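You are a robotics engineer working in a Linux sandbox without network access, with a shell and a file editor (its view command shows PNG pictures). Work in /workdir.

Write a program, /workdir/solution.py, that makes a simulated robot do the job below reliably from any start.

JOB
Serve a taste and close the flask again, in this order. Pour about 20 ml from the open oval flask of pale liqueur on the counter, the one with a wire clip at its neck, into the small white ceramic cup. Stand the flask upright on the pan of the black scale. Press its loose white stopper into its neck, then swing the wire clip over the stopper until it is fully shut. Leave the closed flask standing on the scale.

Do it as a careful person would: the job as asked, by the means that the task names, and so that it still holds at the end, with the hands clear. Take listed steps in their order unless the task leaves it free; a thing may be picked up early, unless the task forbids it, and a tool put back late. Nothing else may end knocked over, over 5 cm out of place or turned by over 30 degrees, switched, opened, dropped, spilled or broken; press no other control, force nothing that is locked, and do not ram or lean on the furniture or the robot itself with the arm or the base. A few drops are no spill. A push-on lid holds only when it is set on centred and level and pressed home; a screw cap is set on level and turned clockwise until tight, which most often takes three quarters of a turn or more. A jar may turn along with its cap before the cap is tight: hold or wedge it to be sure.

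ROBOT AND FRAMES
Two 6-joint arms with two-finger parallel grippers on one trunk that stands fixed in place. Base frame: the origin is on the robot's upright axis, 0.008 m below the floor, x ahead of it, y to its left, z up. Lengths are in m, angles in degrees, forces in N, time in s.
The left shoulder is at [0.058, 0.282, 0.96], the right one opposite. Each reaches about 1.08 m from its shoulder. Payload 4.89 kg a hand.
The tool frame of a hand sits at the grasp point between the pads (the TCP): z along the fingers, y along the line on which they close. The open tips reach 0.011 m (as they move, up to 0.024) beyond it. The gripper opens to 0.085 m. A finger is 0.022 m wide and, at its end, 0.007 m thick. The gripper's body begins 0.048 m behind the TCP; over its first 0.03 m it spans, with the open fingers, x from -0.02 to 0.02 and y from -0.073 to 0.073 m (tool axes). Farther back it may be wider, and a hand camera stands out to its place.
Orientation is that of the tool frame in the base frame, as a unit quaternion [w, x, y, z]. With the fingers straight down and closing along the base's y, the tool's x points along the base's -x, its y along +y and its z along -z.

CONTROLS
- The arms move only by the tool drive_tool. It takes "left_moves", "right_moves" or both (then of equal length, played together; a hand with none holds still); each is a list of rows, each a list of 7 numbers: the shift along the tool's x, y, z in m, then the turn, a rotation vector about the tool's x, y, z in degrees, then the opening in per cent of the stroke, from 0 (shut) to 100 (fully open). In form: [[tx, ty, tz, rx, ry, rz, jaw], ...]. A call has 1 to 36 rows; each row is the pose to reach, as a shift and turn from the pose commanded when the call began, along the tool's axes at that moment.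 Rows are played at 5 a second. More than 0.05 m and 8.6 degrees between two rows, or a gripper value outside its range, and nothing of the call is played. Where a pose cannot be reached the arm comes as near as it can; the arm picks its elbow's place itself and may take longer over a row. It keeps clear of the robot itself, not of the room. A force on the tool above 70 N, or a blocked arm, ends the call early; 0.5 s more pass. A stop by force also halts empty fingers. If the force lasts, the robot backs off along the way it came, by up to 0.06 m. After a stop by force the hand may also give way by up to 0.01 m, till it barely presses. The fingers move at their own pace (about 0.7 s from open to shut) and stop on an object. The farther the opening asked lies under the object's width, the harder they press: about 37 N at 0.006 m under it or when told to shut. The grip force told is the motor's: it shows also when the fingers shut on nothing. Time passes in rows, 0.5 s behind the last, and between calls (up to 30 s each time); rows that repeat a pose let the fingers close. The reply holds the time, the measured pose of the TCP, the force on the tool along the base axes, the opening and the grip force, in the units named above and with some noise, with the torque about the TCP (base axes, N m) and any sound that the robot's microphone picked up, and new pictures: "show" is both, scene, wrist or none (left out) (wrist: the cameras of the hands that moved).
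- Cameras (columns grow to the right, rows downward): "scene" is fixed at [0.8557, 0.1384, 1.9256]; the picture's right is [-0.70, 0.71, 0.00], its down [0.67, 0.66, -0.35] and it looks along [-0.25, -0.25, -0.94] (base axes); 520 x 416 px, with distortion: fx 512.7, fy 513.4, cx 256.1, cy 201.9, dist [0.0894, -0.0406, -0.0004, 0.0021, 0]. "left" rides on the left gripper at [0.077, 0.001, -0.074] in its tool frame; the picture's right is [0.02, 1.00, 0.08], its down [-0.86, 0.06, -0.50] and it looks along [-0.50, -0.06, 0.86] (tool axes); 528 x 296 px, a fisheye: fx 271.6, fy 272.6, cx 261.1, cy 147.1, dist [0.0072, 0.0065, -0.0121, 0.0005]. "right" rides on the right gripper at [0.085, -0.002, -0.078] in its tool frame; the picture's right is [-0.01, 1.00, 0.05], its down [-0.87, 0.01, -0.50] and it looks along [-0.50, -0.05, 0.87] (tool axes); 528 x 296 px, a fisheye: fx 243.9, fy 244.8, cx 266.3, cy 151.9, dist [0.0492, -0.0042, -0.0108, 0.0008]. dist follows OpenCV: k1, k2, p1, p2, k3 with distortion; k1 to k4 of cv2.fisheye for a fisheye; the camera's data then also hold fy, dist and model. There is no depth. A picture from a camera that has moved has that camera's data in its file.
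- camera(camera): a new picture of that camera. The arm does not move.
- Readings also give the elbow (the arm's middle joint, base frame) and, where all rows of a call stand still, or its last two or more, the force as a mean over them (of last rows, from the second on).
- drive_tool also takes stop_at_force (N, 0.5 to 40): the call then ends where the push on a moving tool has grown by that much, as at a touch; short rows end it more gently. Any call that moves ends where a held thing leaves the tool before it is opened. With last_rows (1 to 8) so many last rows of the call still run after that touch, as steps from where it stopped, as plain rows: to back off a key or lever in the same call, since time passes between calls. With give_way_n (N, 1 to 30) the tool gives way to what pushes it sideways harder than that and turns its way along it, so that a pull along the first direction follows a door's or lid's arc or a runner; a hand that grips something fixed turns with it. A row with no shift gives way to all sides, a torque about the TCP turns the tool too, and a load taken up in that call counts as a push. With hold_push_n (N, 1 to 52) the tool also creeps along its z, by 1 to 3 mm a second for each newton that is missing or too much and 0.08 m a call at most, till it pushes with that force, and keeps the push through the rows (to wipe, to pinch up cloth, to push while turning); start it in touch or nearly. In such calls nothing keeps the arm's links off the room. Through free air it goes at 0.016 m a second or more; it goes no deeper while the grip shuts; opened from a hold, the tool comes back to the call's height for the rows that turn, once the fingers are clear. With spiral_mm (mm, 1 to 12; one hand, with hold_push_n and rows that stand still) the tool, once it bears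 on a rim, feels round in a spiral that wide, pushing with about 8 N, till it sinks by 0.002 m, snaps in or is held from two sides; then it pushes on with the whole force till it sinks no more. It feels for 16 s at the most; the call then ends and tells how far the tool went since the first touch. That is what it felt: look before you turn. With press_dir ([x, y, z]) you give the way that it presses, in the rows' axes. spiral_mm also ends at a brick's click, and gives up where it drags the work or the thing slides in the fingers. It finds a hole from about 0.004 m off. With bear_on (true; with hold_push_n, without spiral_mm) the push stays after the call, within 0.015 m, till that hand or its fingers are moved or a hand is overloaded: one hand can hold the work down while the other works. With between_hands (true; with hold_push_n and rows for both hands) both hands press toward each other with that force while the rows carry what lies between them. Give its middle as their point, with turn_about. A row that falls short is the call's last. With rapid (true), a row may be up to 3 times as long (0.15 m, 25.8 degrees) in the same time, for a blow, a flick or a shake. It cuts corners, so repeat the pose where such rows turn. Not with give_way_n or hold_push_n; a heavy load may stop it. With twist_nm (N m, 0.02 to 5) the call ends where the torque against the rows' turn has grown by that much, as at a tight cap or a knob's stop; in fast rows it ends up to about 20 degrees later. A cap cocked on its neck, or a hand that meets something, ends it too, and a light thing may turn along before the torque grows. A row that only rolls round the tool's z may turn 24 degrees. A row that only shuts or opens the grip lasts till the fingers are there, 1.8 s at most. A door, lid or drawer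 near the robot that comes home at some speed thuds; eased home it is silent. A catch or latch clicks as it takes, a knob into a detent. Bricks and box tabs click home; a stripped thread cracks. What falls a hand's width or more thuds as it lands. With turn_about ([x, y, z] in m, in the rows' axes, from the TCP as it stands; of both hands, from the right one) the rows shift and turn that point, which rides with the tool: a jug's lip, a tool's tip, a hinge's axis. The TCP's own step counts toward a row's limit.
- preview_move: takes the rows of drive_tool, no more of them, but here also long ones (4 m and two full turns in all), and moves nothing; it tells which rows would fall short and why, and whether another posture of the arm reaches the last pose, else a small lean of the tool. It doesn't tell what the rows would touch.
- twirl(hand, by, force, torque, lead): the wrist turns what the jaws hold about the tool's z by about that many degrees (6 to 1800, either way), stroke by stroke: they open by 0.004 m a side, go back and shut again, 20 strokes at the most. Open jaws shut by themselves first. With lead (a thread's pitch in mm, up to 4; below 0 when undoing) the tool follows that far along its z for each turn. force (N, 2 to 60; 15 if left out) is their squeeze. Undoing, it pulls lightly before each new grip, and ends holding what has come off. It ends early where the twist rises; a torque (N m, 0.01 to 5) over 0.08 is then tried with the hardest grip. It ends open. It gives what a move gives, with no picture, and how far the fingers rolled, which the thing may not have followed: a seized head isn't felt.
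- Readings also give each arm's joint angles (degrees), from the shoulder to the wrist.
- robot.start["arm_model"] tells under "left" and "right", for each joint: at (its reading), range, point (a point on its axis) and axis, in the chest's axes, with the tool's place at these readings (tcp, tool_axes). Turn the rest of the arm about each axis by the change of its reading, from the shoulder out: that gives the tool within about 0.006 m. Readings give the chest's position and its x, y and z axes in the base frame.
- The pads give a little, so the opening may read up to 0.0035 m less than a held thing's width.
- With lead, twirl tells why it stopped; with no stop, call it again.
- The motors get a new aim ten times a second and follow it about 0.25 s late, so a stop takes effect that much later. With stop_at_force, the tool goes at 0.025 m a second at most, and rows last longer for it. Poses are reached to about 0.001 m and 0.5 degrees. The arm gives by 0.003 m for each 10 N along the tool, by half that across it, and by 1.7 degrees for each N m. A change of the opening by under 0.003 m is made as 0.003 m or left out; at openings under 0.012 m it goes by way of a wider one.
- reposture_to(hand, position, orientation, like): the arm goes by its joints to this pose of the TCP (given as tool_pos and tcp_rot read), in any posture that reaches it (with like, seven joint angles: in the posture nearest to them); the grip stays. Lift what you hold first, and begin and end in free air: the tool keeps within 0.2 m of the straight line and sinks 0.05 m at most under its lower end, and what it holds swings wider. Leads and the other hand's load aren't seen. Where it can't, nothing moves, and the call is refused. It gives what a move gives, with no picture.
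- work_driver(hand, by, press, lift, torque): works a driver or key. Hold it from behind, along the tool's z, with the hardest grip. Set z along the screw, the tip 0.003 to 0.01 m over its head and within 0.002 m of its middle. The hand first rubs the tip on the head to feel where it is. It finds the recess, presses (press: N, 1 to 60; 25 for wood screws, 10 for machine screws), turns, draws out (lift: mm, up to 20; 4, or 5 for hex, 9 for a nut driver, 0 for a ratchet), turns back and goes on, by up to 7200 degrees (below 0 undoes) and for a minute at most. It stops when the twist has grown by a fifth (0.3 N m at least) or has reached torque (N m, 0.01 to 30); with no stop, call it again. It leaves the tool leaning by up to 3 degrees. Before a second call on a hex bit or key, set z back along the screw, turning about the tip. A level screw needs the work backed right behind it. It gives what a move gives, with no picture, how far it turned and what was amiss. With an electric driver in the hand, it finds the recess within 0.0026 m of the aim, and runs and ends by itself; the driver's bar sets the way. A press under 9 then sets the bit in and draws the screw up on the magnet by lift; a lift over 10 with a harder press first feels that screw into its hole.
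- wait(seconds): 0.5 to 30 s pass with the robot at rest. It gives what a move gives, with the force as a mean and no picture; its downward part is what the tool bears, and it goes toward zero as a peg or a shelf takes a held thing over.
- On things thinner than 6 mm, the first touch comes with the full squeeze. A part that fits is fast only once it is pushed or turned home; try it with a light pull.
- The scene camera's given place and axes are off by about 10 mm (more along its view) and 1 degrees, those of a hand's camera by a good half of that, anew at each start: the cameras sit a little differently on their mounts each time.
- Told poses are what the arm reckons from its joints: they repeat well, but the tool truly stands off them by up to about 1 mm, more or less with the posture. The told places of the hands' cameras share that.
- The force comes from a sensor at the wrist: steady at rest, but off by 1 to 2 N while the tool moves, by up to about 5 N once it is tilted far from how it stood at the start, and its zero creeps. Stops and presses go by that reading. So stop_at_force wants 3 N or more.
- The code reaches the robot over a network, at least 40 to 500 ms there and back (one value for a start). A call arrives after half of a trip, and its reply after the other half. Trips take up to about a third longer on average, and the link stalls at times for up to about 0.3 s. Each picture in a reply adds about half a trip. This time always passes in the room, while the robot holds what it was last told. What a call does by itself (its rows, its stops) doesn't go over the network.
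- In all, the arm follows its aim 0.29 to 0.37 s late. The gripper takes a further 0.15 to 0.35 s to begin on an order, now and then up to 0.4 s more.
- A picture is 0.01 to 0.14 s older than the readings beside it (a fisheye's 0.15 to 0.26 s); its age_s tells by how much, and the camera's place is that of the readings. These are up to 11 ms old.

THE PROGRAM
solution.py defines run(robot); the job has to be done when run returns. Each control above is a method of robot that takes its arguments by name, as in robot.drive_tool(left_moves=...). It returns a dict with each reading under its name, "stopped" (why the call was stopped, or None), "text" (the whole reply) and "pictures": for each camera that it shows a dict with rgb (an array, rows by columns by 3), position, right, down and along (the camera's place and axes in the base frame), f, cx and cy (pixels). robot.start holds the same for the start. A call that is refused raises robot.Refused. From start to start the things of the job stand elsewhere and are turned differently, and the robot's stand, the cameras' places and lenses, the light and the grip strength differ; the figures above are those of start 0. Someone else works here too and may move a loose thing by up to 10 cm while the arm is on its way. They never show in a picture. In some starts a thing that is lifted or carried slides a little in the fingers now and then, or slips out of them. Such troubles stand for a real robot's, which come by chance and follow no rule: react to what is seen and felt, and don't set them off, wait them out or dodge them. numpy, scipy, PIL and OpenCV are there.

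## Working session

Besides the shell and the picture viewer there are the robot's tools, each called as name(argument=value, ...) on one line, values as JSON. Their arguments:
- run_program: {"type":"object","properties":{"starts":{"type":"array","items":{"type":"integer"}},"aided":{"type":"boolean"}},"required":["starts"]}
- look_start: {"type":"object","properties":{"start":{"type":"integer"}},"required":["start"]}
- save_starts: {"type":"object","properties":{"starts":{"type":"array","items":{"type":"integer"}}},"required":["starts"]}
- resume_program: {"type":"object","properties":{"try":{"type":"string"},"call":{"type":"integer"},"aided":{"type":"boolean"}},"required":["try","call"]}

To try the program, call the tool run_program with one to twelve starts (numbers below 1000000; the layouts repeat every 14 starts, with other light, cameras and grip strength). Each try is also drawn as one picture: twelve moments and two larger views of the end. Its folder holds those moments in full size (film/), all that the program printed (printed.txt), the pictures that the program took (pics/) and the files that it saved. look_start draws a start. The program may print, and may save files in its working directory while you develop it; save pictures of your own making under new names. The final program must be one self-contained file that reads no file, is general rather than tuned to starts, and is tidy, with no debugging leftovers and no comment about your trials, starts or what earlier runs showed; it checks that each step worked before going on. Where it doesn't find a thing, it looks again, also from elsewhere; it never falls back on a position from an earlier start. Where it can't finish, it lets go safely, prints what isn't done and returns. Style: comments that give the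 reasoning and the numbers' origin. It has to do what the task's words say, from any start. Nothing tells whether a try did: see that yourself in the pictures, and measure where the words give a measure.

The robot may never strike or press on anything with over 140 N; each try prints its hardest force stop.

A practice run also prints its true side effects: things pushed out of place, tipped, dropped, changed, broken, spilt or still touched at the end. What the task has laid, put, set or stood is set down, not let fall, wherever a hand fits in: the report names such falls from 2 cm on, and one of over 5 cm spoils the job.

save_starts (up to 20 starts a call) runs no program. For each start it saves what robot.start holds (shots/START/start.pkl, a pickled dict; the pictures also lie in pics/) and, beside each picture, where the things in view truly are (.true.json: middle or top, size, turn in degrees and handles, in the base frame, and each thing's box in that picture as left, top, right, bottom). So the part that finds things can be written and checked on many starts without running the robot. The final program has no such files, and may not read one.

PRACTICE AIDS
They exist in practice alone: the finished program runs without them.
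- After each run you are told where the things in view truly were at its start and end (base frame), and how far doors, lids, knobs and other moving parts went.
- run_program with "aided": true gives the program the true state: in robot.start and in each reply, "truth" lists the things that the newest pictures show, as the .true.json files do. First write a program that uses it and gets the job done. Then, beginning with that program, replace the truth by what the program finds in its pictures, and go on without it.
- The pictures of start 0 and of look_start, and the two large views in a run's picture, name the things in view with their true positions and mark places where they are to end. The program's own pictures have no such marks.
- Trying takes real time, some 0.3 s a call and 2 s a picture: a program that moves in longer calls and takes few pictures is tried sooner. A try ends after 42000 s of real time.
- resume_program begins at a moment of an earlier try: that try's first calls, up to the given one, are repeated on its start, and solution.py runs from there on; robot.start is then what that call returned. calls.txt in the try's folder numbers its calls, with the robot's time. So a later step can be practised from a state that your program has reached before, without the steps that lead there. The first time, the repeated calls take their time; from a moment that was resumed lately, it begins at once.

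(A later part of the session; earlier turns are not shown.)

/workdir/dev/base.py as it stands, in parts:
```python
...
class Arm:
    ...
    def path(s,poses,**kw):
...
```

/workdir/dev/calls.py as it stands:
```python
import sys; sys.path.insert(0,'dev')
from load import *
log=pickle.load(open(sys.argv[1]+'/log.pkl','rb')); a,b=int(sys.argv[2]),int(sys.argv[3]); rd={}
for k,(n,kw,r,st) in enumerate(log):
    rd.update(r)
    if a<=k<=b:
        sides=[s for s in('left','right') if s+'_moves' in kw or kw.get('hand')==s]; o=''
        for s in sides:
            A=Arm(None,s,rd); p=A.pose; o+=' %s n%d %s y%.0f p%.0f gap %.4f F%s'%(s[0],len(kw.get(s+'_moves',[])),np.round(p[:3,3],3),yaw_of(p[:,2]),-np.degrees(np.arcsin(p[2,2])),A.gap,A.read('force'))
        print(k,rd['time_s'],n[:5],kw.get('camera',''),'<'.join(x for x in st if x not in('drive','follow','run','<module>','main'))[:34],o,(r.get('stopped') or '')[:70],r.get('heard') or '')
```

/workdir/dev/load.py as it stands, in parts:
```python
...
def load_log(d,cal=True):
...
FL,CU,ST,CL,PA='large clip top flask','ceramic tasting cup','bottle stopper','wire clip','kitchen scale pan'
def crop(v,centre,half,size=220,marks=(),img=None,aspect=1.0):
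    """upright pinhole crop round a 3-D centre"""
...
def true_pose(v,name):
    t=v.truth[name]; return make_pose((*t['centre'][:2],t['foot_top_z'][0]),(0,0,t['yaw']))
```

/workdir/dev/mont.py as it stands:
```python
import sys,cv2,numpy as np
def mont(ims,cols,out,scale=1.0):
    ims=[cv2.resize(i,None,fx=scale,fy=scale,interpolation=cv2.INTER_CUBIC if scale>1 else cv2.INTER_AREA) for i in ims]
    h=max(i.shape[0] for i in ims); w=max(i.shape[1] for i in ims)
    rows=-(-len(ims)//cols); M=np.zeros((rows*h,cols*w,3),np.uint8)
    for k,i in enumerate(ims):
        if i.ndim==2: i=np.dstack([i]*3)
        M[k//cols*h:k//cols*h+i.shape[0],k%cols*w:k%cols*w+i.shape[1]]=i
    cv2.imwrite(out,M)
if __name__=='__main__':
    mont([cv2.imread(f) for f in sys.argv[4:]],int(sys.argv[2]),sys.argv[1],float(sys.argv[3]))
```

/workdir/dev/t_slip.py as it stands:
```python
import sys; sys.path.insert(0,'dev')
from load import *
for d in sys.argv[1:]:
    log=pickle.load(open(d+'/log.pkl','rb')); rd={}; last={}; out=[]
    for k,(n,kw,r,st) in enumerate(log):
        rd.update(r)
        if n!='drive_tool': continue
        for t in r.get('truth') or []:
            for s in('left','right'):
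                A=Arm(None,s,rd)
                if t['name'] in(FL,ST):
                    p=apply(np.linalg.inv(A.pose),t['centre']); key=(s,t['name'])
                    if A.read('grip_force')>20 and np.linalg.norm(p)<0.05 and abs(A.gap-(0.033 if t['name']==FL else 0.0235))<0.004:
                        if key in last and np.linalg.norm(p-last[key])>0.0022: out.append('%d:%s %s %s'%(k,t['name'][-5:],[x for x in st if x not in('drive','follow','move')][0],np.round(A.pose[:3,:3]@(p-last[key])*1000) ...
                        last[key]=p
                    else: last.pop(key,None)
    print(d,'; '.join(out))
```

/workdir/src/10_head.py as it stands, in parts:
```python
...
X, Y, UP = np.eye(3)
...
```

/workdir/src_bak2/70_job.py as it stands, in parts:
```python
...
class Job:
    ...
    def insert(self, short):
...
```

View /workdir/pics/m.png

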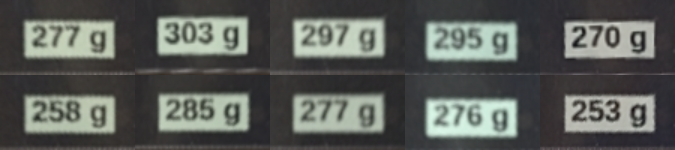

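```bash
cd /workdir && python dev/t_slip.py runs/025_start{26,21,29,31,34} runs/024_start{14,18,21,24} 2>&1 | cut -c1-200 | head -40; python dev/calls.py runs/025_start31 193 198 | cut -c1-160;  python dev/calls.py runs/025_start31 222 228 | cut -c1-160; python dev/calls.py runs/025_start31 237 252 | cut -c1-160
```

```text
runs/025_start26 278:opper advance [-1  2  0]
runs/025_start21 
runs/025_start29 49:flask travel [-1  1 -6]; 93:flask fill_cup [-2 -1 -1]; 153:flask fill_cup [-8 -2 -4]; 176:flask travel [-1  1 -2]; 460:opper advance [ 2 -2  1]; 461:opper advance [3 0 0]; 506:flas
runs/025_start31 37:flask nudge [-3  1 -6]; 119:flask travel [-1  0 -4]; 127:flask fill_cup [ 0 -2  0]; 153:flask fill_cup [-4 -4  0]
runs/025_start34 45:flask travel [-2  1 -5]; 120:flask fill_cup [-2 -5 -1]
runs/024_start14 45:flask travel [-4  1 -7]; 50:flask fill_cup [-2 -1 -1]
runs/024_start18 
runs/024_start21 
runs/024_start24 49:flask travel [-1  1 -4]; 64:flask fill_cup [ 0  2 -1]; 66:flask fill_cup [-1  3  1]
193 443.4 drive  move<take_stopper<plug<succeeds<_m  r n7 [ 0.813 -0.088  0.89 ] y70 p60 gap 0.0445 F[-2.2 -0.4  1.6]  
194 445.1 drive  grip<clasp<take_stopper<plug<succe  r n3 [ 0.813 -0.088  0.89 ] y70 p60 gap 0.0333 F[-2.3 -0.7  1.5]  
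195 447.1 drive  grip<clasp<take_stopper<plug<succe  r n3 [ 0.813 -0.088  0.89 ] y70 p60 gap 0.0237 F[-1.9 -0.7  1.7]  
196 450.8 drive  move<take_stopper<plug<succeeds<_m  r n15 [ 0.801 -0.122  0.951] y69 p60 gap 0.0237 F[-1.5 -0.7  0.4]  
197 453.0 drive  travel<face_flask<flask_held<__ent  r n27 [ 0.801 -0.121  1.044] y69 p60 gap 0.0000 F[-2.6  0.   0.2] stopped in row 7 (right hand): the held t
198 454.3 drive  grip<recover<succeeds<_main  r n3 [ 0.801 -0.121  1.045] y70 p60 gap 0.0000 F[-2.1 -0.4  0.6]  
222 520.5 drive  grip<clasp<take_stopper<plug<succe  r n3 [ 0.776 -0.072  0.89 ] y69 p60 gap 0.0328 F[-1.9 -0.9  1.2]  
223 522.6 drive  grip<clasp<take_stopper<plug<succe  r n3 [ 0.776 -0.072  0.89 ] y69 p60 gap 0.0237 F[-1.6 -1.2  1.5]  
224 526.3 drive  move<take_stopper<plug<succeeds<_m  r n15 [ 0.763 -0.104  0.951] y69 p60 gap 0.0237 F[-1.1 -0.6 -0.1]  
225 532.7 drive  travel<face_flask<flask_held<__ent  r n26 [ 0.817 -0.309  1.123] y54 p60 gap 0.0237 F[-0.4 -1.   0.3]  
226 534.4 drive  grip<face_flask<flask_held<__enter  l n3 [0.48 0.32 1.2 ] y-25 p25 gap 0.0603 F[ 2.   2.3 -3.5]  
227 539.0 repos  reposture<travel<face_flask<flask_  l n0 [0.48 0.32 1.2 ] y-25 p25 gap 0.0603 F[ 1.9  2.2 -3.2]  
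228 545.0 drive  travel<face_flask<flask_held<__ent  l n25 [ 0.767 -0.221  0.977] y-37 p0 gap 0.0603 F[ 1.2  3.9 -3.8]  
237 554.0 drive  move<press_stopper<plug<succeeds<_  r n9 [ 0.839 -0.278  1.11 ] y55 p60 gap 0.0231 F[-1.7 -0.9  0.5]  
238 555.8 drive  move<press_stopper<plug<succeeds<_  r n5 [ 0.838 -0.278  1.092] y55 p60 gap 0.0231 F[-1.9 -1.3  1.3]  
239 573.2 drive  press_stopper<plug<succeeds<_main  r n4 [ 0.839 -0.278  1.09 ] y53 p60 gap 0.0231 F[-1.3  0.6  7. ]  
240 590.1 drive  press_stopper<plug<succeeds<_main  r n4 [ 0.839 -0.278  1.09 ] y54 p60 gap 0.0231 F[-1.2  0.1  8.1]  
241 592.2 drive  move<nudge<plug<succeeds<_main  r n7 [ 0.839 -0.279  1.116] y55 p60 gap 0.0231 F[-1.1 -1.1  0.3]  
242 594.0 drive  grip<flask_held<__exit__<plug<succ  l n3 [ 0.829 -0.269  0.975] y-36 p-0 gap 0.0380 F[ 2.2  4.  -4.2]  
243 595.7 drive  grip<flask_held<__exit__<plug<succ  l n3 [ 0.83  -0.269  0.975] y-36 p-0 gap 0.0601 F[ 2.2  4.  -4.3]  
244 597.9 drive  move<flask_held<__exit__<plug<succ  l n7 [ 0.765 -0.222  0.974] y-36 p-0 gap 0.0601 F[ 2.   3.8 -4.3]  
245 599.6 drive  grip<recover<succeeds<_main  r n3 [ 0.839 -0.279  1.116] y55 p60 gap 0.0231 F[-0.7 -0.8  0.1]  
246 601.8 drive  move<withdraw<recover<succeeds<_ma  r n7 [ 0.816 -0.311  1.186] y55 p60 gap 0.0231 F[-1.6  0.5  0.2]  
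247 607.8 drive  travel<withdraw<recover<succeeds<_  r n25 [ 0.48  -0.32   1.199] y25 p25 gap 0.0231 F[ 0.6 -5.1  2.5]  
248 609.9 drive  move<withdraw<recover<succeeds<_ma  l n7 [ 0.7   -0.176  0.974] y-36 p-0 gap 0.0601 F[ 2.3  3.6 -4.4]  
249 612.5 drive  move<withdraw<recover<succeeds<_ma  l n9 [ 0.7   -0.175  1.074] y-36 p-0 gap 0.0601 F[ 1.8  3.8 -4.4]  
250 615.0 drive  move<withdraw<recover<succeeds<_ma  l n9 [ 0.7   -0.175  1.174] y-36 p-0 gap 0.0601 F[ 2.2  3.7 -4.6]  
251 620.2 drive  travel<withdraw<recover<succeeds<_  l n21 [0.48  0.32  1.198] y-25 p25 gap 0.0601 F[ 1.9  2.1 -3.5]  
252 623.9 drive  travel<face_flask<flask_held<__ent  r n26 [ 0.668 -0.313  1.158] y40 p44 gap 0.0000 F[-0.4 -2.6  2.1] stopped in row 14 (right hand): the held 
```

View /workdir/runs/025_start31/film.png

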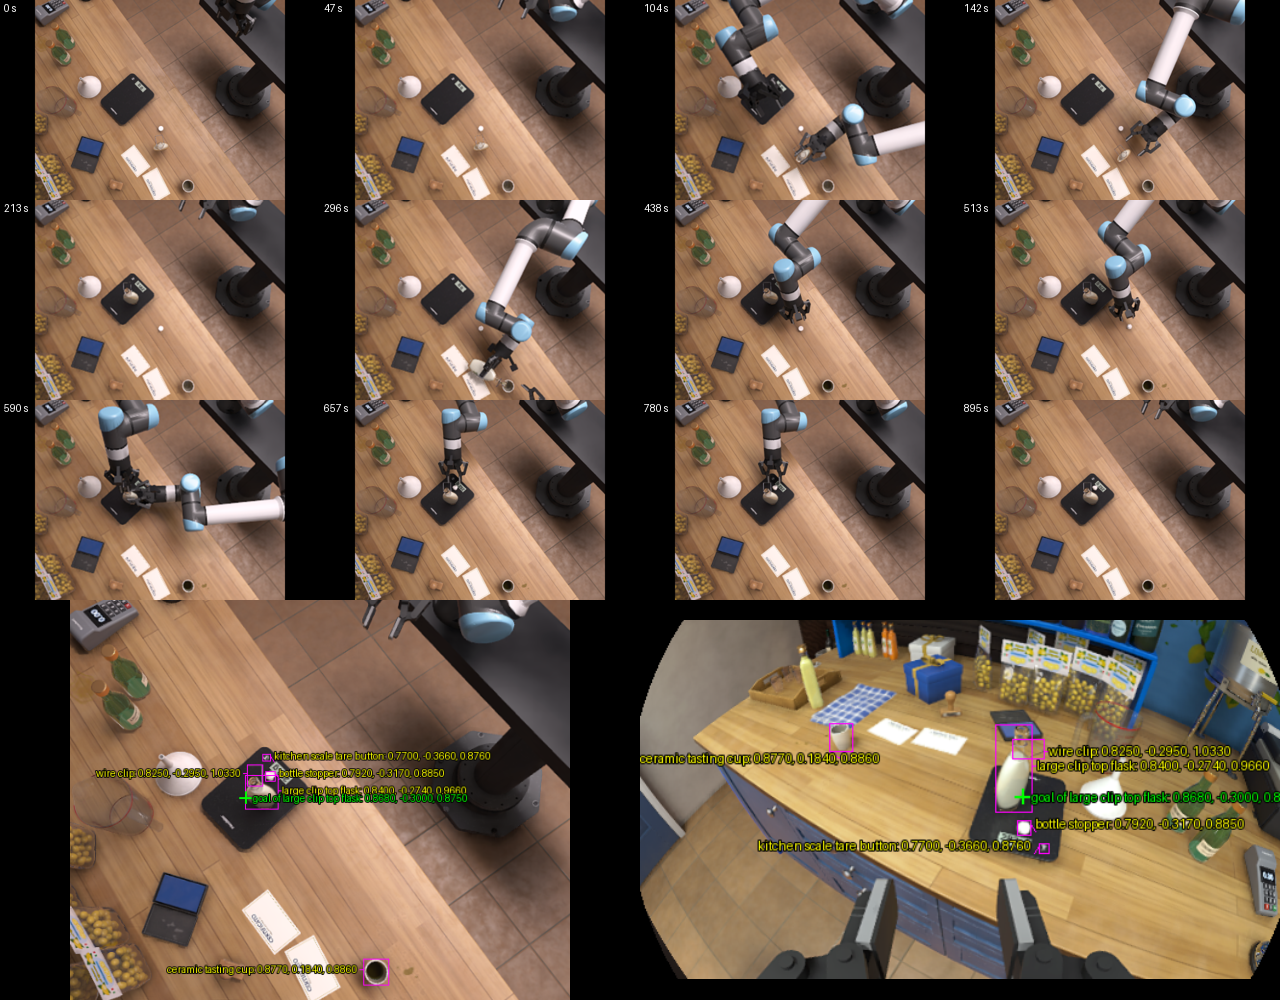

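```bash
cd /workdir && awk '$1>=195' runs/025_start29/debug.txt | grep -v "STEP\|stopper sup\|scale" | cut -c1-110 | head -42; awk '$1>=255 && $1<=320' runs/025_start26/debug.txt | grep -v "STEP\|stopper sup\|scale" | cut -c1-110
```

```text
211 confirm flask sup 0.23 moved 1.3 2.0 err [-0.5 -0.4 -0.6] tilt 0.0/0 yaw 0.6
216 flask_held flask sup 0.13 moved 0.7 1.1 err [-1.3 -0.5 -0.6] tilt 0.4/0 yaw 1.6
219 plug RAISED Trouble("the flask's neck can't be seen")
231 confirm flask sup 0.23 moved 1.0 0.6 err [-0.7  0.1 -0.6] tilt 0.0/0 yaw 1.1
236 flask_held flask sup 0.12 moved 0.5 0.7 err [ 0.2 -0.3 -0.6] tilt 0.3/0 yaw 2.8
239 plug RAISED Trouble("the flask's neck can't be seen")
251 confirm flask sup 0.25 moved 1.2 0.4 err [-0.3 -0.9 -0.6] tilt 0.0/0 yaw 2.5
256 flask_held flask sup 0.13 moved 0.4 0.4 err [-0.1  0.1 -0.6] tilt 0.1/0 yaw 2.9
259 plug RAISED Trouble("the flask's neck can't be seen")
271 confirm flask sup 0.26 moved 0.1 0.1 err [-0.3 -0.  -0.6] tilt 0.0/0 yaw 2.4
276 flask_held flask sup 0.14 moved 1.1 0.5 err [ 0.2  0.2 -0.6] tilt 0.4/0 yaw 2.8
279 EVENT ['plug', 'g'] snap stopped in row 4 (right hand): it sank and bears again, or is held from two sides
287 clip 85 85.0 sup 0.32 err [-0.2 -0.2 -0.6] tilt 0.0/0 yaw 1.5
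290 confirm flask sup 0.35 moved 0.0 0.1 err [-0.2 -0.2 -0.6] tilt 0.0/0 yaw 1.4
295 flask_held flask sup 0.21 moved 0.9 0.6 err [ 0.3 -1.4 -0.6] tilt 0.5/0 yaw -0.0
325 clip 5 5.6 sup 0.29 err [-0.4 -0.9 -0.6] tilt 0.0/0 yaw 0.6
329 confirm flask sup 0.35 moved 0.2 0.7 err [-0.3 -0.8 -0.6] tilt 0.0/0 yaw -0.1
334 flask_held flask sup 0.28 moved 1.5 0.8 err [-1.8  0.8 -0.6] tilt 0.8/0 yaw -0.4
360 EVENT ['shut_clip', 'g'] None stopped in row 2 (right hand): the held thing left the tool; the commanded p
361 EVENT ['shut_clip', 'g'] click 
370 clip_angle RAISED Trouble('the flask is not where it was')
390 find flask sup 0.32 size 0.996 err [ 0.7 -1.1 -1. ] tilt 0.0/0 yaw 179.8
395 confirm flask sup 0.31 moved 0.8 2.5 err [ 0.1 -0.5 -1. ] tilt 0.0/0 yaw 177.3
398 confirm flask sup 0.26 moved 0.3 0.2 err [ 0.2 -0.8 -1. ] tilt 0.0/0 yaw 177.1
409 track_flask flask sup 0.22 moved 0.1 0.0 err [-0.5 -0.6 -4.2] tilt 0.5/0 yaw 176.7
412 track_flask flask sup 0.18 moved 0.4 0.3 err [ 2.4 -0.9 -6.1] tilt 0.6/0 yaw 176.9
419 confirm flask sup 0.29 moved 2.6 0.5 err [-0.2 -1.6 -1. ] tilt 0.0/0 yaw 177.2
425 clip 0 0.0 sup 0.33 err [-0.  -0.1 -1. ] tilt 0.0/0 yaw 178.5
429 confirm flask sup 0.40 moved 0.1 1.3 err [ 0.1 -0.1 -1. ] tilt 0.0/0 yaw 179.8
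434 flask_held flask sup 0.43 moved 2.1 1.2 err [ 0.2  1.3 -1. ] tilt 0.7/0 yaw -179.2
475 clip_angle RAISED Trouble('the flask is not where it was')
495 find flask sup 0.29 size 0.994 err [ 0.1 -1.1 -1.1] tilt 0.0/0 yaw -0.0
499 confirm flask sup 0.30 moved 0.8 0.5 err [-0.6 -0.7 -1.1] tilt 0.0/0 yaw 0.5
502 confirm flask sup 0.29 moved 2.2 0.9 err [-1.5  1.4 -1.1] tilt 0.0/0 yaw -0.4
513 track_flask flask sup 0.24 moved 1.2 0.4 err [ 0.7 -1.5 -2.3] tilt 0.2/0 yaw -0.1
521 track_flask flask sup 0.25 moved 0.2 0.0 err [ 0.6 -2.  -2.1] tilt 1.1/0 yaw -1.7
528 confirm flask sup 0.33 moved 3.2 0.7 err [-0.7 -0.3 -1.1] tilt 0.0/0 yaw -1.7
529 stand RAISED Trouble('the flask slid too far in the fingers')
534 confirm flask sup 0.30 moved 0.6 1.1 err [-1.3 -0.2 -1.1] tilt 0.0/0 yaw -0.5
537 confirm flask sup 0.29 moved 1.0 1.4 err [-0.5  0.4 -1.1] tilt 0.0/0 yaw 0.9
548 track_flask flask sup 0.21 moved 1.4 0.3 err [-0.1 -1.1  0.7] tilt 0.4/0 yaw 0.8
556 track_flask flask sup 0.19 moved 0.1 0.0 err [-0.  -0.8 -0.2] tilt 0.1/0 yaw 0.9
259 flask_held flask sup 0.33 moved 1.1 1.4 err [ 1.6 -2.2  0. ] tilt 1.0/1 yaw -0.3
294 clip_angle RAISED Trouble('the flask is not where it was')
310 find flask sup 0.41 size 0.996 err [ 1.1 -0.7  0.1] tilt 0.0/0 yaw 1.3
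314 clip 6 5.6 sup 0.37 err [-0.  -1.3  0.1] tilt 0.0/0 yaw -0.3
318 confirm flask sup 0.35 moved 0.2 2.4 err [-0.2 -1.4  0.1] tilt 0.0/0 yaw -2.7
```

```bash
cd /workdir && cat > /tmp/d7.py <<'EOF'
import sys; sys.path.insert(0,'dev')
from load import *
rows=[]
for d in sys.argv[1:]:
    views,cams,h,truth,log=load_log(d); V=[v for v in views if v.name!='scene' and (v.st[1] in('fill_cup','pour') or v.st[1:3]==['looks','pour'])]
    F=[v for v in V if v.st[1]=='fill_cup']; i=max(range(len(F)),key=lambda i:F[i].truth[FL]['tilt'])
    rows.append(np.hstack([crop(v,true_pose(v,CU)[:3,3]+UP*.045,.034,170) for v in [V[0]]+(F[i-3:]+[F[-1]]*5)[:5]+[V[-1]]]))
cv2.imwrite('pics/m.png',np.vstack(rows))
EOF
python /tmp/d7.py runs/025_start{29,31,34} runs/024_start14
```

```text
(no output)
```

View /workdir/pics/m.png

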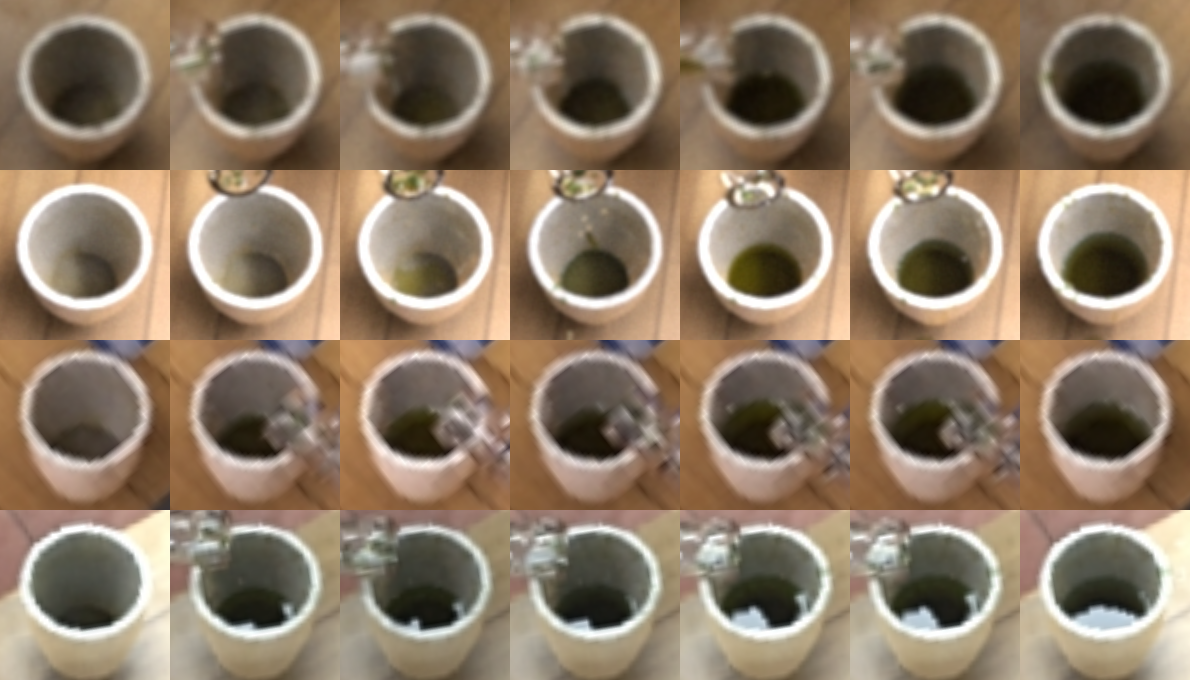

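```bash
cd /workdir && ls . dev src && wc -l src/*.py && cat src/10_head.py src/20_arm.py
```

```text
.:
__pycache__
dev
pics
runs
shots
solution.py
src
src_bak2
start0

dev:
base.py
brief.py
build.sh
calls.py
e1.py
e2.py
e3.py
e4.py
e5.py
e6.py
e7.py
ed.py
load.py
mont.py
rec.py
t1.py
t2.py
t3.py
t4.py
t5.py
t6.py
t7.py
t8.py
t_cal.py
t_clip.py
t_fake.py
t_fits.py
t_pale.py
t_plan.py
t_pour.py
t_pour2.py
t_slip.py
t_spill.py
t_survey.py
t_swing.py
t_track.py
t_w.py
t_why.py
x_full.py
x_spit.py
x_survey.py
x_sw.py
x_weigh.py

src:
10_head.py
20_arm.py
30_view.py
40_things.py
50_room.py
60_plan.py
70_job.py
  105 src/10_head.py
  193 src/20_arm.py
  171 src/30_view.py
  291 src/40_things.py
  199 src/50_room.py
  278 src/60_plan.py
  434 src/70_job.py
 1671 total
"""Serve a 20 ml taste from the clip-top flask, stand the flask on the scale and close it.

1. Both hands photograph the counter. The pictures calibrate the camera mounts, give the
   counter's height and show where flask, cup, stopper, scale and other things stand.
2. One hand rolls the flask over the cup while the other hand's camera reads the level in it.
3. The flask is stood on the pan and let go.
4. The left hand steadies the flask, which tips at a touch. The right hand presses the stopper
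   in till it snaps, swings the clip up and presses it home till it clicks.

Lengths are in m, angles in degrees, forces in N. A pose is a 4 x 4 matrix in the base frame.
"""
import functools
import itertools
import math
from collections import namedtuple
from contextlib import contextmanager, suppress
from types import SimpleNamespace

import cv2
import numpy as np
from scipy import ndimage
from scipy.optimize import least_squares
from scipy.spatial.distance import cdist
from scipy.spatial.transform import Rotation

X, Y, UP = np.eye(3)


class Trouble(Exception):
    """A step cannot be done; the text says why."""


def best_of(rated):
    """The choice with the highest merit among pairs of merit and choice; None if there is none."""
    return max(rated, key=lambda pair: pair[0], default=(0, None))[1]


# ------------------------------------------------------------------------------------ geometry

def unit(v):
    return v / np.maximum(np.linalg.norm(v, axis=-1, keepdims=True), 1e-12)


def heading(yaw):
    return np.array([math.cos(math.radians(yaw)), math.sin(math.radians(yaw)), 0.0])


def yaw_of(v):
    return math.degrees(math.atan2(v[1], v[0]))


def make_pose(place=(0, 0, 0), rotation=(0, 0, 0)):
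    """Pose from a place and a rotation vector in degrees."""
    pose = np.eye(4)
    pose[:3, :3] = cv2.Rodrigues(np.radians(np.asarray(rotation, float)))[0]
    pose[:3, 3] = place
    return pose


def apply(pose, points):
    return np.asarray(points) @ pose[:3, :3].T + pose[:3, 3]


def shifted(pose, by):
    return make_pose(by) @ pose


def step_between(a, b):
    """Shift and rotation vector that lead from pose a to pose b, along a's axes."""
    step = np.linalg.inv(a) @ b
    return step[:3, 3], Rotation.from_matrix(step[:3, :3]).as_rotvec(degrees=True)


def apart(a, b):
    """Distance and angle between two poses."""
    return tuple(float(np.linalg.norm(v)) for v in step_between(a, b))


def tool_pose(place, yaw, pitch):
    """Fingers towards `yaw` and `pitch` below level, closing level, the camera on top."""
    along = heading(yaw) * math.cos(math.radians(pitch)) - UP * math.sin(math.radians(pitch))
    closing = heading(yaw - 90)
    pose = make_pose(place)
    pose[:3, :3] = np.column_stack([np.cross(closing, along), closing, along])
    return pose


def backed(pose, distance):
    """The tool pose drawn back along its fingers."""
    return pose @ make_pose((0, 0, -distance))


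def eased(rows):
    """Shares of a way, soft at both ends, none farther than 1/rows from the one before."""
    count = max(1, math.ceil(rows * math.pi / 2))
    return (1 - np.cos(np.pi * np.arange(1, count + 1) / count)) / 2


def straight(a, b, pace):
    """One pose per row along the line from a to b, at most `pace` (m, degrees) apart."""
    shift, turn = step_between(a, b)
    rows = max(np.linalg.norm(shift) / pace[0], np.linalg.norm(turn) / pace[1])
    return [a @ make_pose(shift * share, turn * share) for share in eased(rows)]


# ---------------------------------------------------------------------------------------- arms

# Links, read off robot.start["arm_model"]: upper arm, forearm, the wrist's offset from the
# arm's plane, the link between the last two joints, and from the last joint to the TCP.
UPPER, FORE, OFFSET, WRIST, HAND = 0.425, 0.392, 0.134, 0.100, 0.242
SHOULDER = np.array([0.06, 0.42, 0.96])          # the left one; the right one is its mirror image
# The joints' ranges, cut where the elbow would meet the trunk (2nd) and the hand the wrist (5th).
JOINT_LOW = np.array([-170, -47, 2, -66, -152, -175])
JOINT_HIGH = np.array([170, 112, 164, 273, 152, 175])
STROKE, FINGER_WIDTH = 0.085, 0.022
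TIP = 0.023                                      # finger tips beyond the TCP when nearly shut

# Most that one row moves and turns (the limits are 0.05 m and 8.6 degrees).
BRISK, CALM, SLOW = (0.044, 7.5), (0.022, 4.5), (0.008, 2.5)
NOTHING = np.zeros((0, 4))                       # an empty set of spheres


def hand_spheres(gap):
    """Spheres (x, y, z, radius) that cover a hand, in its tool frame. The camera's is the last."""
    tip = TIP - 0.012 * (gap / STROKE) ** 2      # the tips draw back as the fingers open
    half = gap / 2
    finger = [(0.005, half + 0.005, tip - 0.007, 0.008), (-0.005, half + 0.005, tip - 0.007, 0.008),
              (0, half + 0.008, tip - 0.02, 0.013), (0, half + 0.01, tip - 0.036, 0.015),
              (0, half + 0.016, tip - 0.054, 0.02), (0, 0.044 + gap / 10, -0.066, 0.022)]
    body = [(0, 0, z, 0.052) for z in np.linspace(-0.1, -0.27, 6)] + [(0.087, 0, -0.092, 0.03)]
    return np.array(finger + [(x, -y, z, r) for x, y, z, r in finger] + body)


def placed(pose, spheres):
    return np.column_stack([apply(pose, spheres[:, :3]), spheres[:, 3]])


def gap_between(a, b):
    """Least distance between two sets of spheres."""
    return float((cdist(a[:, :3], b[:, :3]) - a[:, None, 3] - b[None, :, 3]).min(initial=1.0))


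class Arm:
    """One arm: its newest readings, its geometry and its plain moves.

    The wrist has two postures. 'Flipped' (fifth joint below 0) keeps the wrist above a level
    hand, as a grip from the side needs; the other one reaches farther with the fingers down.
    """

    def __init__(self, robot, side, readings):
        self.robot, self.side, self.readings = robot, side, readings
        self.sign = 1 if side == "right" else -1
        self.shoulder = SHOULDER * (1, -self.sign, 1)
        self.opening = STROKE                    # the opening asked for
        self.load = NOTHING                      # spheres round what it holds, in the tool frame
        self.barred = np.zeros((0, 6))           # joint angles at which it has fallen short
        self.heard = ""                          # sounds during its moves, till this is cleared
        # Beside the trunk and short of the counter, at the height where the hands start.
        self.home = tool_pose((0.48, -0.32 * self.sign, 1.2), 25 * self.sign, 25)

    def read(self, name):
        return np.array(self.readings[f"{self.side}_{name}"])

    @property
    def pose(self):
        pose = make_pose(self.read("tool_pos"))
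        pose[:3, :3] = Rotation.from_quat(np.roll(self.read("tcp_rot"), -1)).as_matrix()
        return pose

    @property
    def joints(self):
        return np.delete(self.read("joint angles"), 2)      # the third reading is a dummy

    @property
    def flipped(self):
        return bool(self.joints[4] < 0)

    @property
    def gap(self):
        return float(self.read("finger_gap"))

    def solve(self, pose, flipped):
        """Joint angles for a tool pose with the elbow up, or None where it is out of reach."""
        along = pose[:3, 2]
        wrist = pose[:3, 3] - HAND * along - self.shoulder
        radius = math.hypot(wrist[0], wrist[1])
        if radius < 1.2 * OFFSET:
            return None
        pan = yaw_of(wrist) - math.degrees(math.asin(self.sign * OFFSET / radius))
        ahead, left = heading(pan), heading(pan + 90)
        link = unit(ahead * along[2] - UP * (along @ ahead)) * (1 if flipped else -1)
        far, high = (wrist - WRIST * link) @ ahead, (wrist - WRIST * link)[2]
        cosine = (far ** 2 + high ** 2 - UPPER ** 2 - FORE ** 2) / (2 * UPPER * FORE)
        if abs(cosine) > 1:
            return None
        elbow = math.acos(cosine)
        lift = math.atan2(far, high) - math.atan2(FORE * math.sin(elbow), UPPER + FORE * cosine)
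        bend = lift + elbow + math.pi / 2 - math.atan2(link @ ahead, link[2])
        swing = math.acos(np.clip(self.sign * along @ left, -1, 1)) * (-1 if flipped else 1)
        roll = self.sign * math.atan2(link @ pose[:3, 1], -link @ pose[:3, 0])
        joints = np.degrees([math.radians(self.sign * pan), lift, elbow, bend, swing, roll])
        joints[3] = (joints[3] + 76) % 360 - 76              # its range is -66 to 273
        return joints

    def chain(self, joints):
        """Tool pose at these joint angles, and spheres that cover the arm's links."""
        lift, elbow, bend, swing, roll = np.radians(joints[1:])
        ahead, left = heading(self.sign * joints[0]), heading(self.sign * joints[0] + 90)
        upper, fore, link = (ahead * math.sin(a) + UP * math.cos(a) for a in
                             (lift, lift + elbow, lift + elbow + math.pi / 2 - bend))
        aside = self.sign * OFFSET * left
        knee = self.shoulder + UPPER * upper
        end = knee + FORE * fore
        along = self.sign * left * math.cos(swing) - np.cross(link, left) * math.sin(swing)
        across = -link * math.cos(roll) - self.sign * np.cross(along, link) * math.sin(roll)
        pose = make_pose(end + aside + WRIST * link + HAND * along)
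        pose[:3, :3] = np.column_stack([across, np.cross(along, across), along])
        spheres = [(*(knee + aside - 0.1 * k * upper), 0.07) for k in range(3)]
        spheres += [(*(end - 0.065 * k * fore), 0.056) for k in range(7)]
        spheres += [(*(end + share * aside), 0.054) for share in (-0.2, 0.5)]
        spheres += [(*(end + aside + length * link), 0.054) for length in (-0.025, 0.02, 0.06)]
        return pose, np.array(spheres)

    def spheres(self, joints=None, gap=None, load=None):
        """Spheres round links, hand and load; what is left out is taken as it is now."""
        pose, links = self.chain(self.joints if joints is None else joints)
        carried = [hand_spheres(self.gap if gap is None else gap),
                   self.load if load is None else load]
        return np.vstack([links, placed(pose, np.vstack(carried))])

    @staticmethod
    def leeway(joints):
        """Degrees left to the nearest joint limit, to a straight elbow or a straight wrist."""
        if joints is None:
            return -90.0
        return float(min((joints - JOINT_LOW).min(), (JOINT_HIGH - joints).min(),
                         (joints[2] - 12) / 2, abs(joints[4]) - 8))

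    def swing(self, a, b, pace):
        """Like straight(), but with all joints turning evenly, which gets round their limits."""
        first, last = self.solve(a, self.flipped), self.solve(b, self.flipped)
        if first is None or last is None:
            return straight(a, b, pace)
        poses = [self.chain(joints)[0] for joints in np.linspace(first, last, 11)]
        rows = 11 * max(max(np.divide(apart(*pair), pace)) for pair in zip(poses, poses[1:]))
        return [self.chain(first + (last - first) * share)[0] for share in eased(rows)]

    def note(self, reply):
        self.readings.update(reply)
        self.heard += f" {reply.get('heard') or ''}"
        return reply

    def row(self, shift=(0, 0, 0), turn=(0, 0, 0)):
        return [float(v) for v in (*shift, *turn, 100 * self.opening / STROKE)]

    def drive(self, rows, **options):
        return self.note(self.robot.drive_tool(**{f"{self.side}_moves": rows}, **options))

    def follow(self, poses, aim=None, **options):
        """Play poses as rows. With stop_at_force, tells whether the hand touched something;
        without, any stop is a Trouble.

        Rows count from the commanded pose. Where that is known, `aim` gives it, which is
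        steadier than the reading by up to half a degree."""
        for first in range(0, len(poses), 36):
            here = self.pose if aim is None or first else aim
            rows = [self.row(*step_between(here, pose)) for pose in poses[first:first + 36]]
            stopped = self.drive(rows, **options)["stopped"]
            if stopped and "stop_at_force" not in options:
                raise Trouble(f"a move of the {self.side} hand ended early ({stopped})")
            if stopped:
                return True
        return False

    def move(self, pose, pace=CALM, **options):
        # The last pose is repeated: the arm lags by 0.37 s and a picture is up to 0.26 s old.
        return self.follow(straight(self.pose, pose, pace) + [pose], **options)

    def nudge(self, by, pace=SLOW, **options):
        return self.move(shifted(self.pose, by), pace, **options)

    def grip(self, opening):
        self.opening = opening
        self.drive([self.row()] * 3)
        return self.gap

    def force(self):
        """The force on the tool at rest, as a mean."""
        self.note(self.robot.wait(seconds=0.6))
        return self.read("mean force")

    def reposture(self, pose, flipped):
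        quaternion = np.roll(Rotation.from_matrix(pose[:3, :3]).as_quat(), 1)
        self.note(self.robot.reposture_to(
            hand=self.side, position=pose[:3, 3].tolist(), orientation=quaternion.tolist(),
            like=np.insert(self.solve(pose, flipped), 2, 0).tolist()))
```

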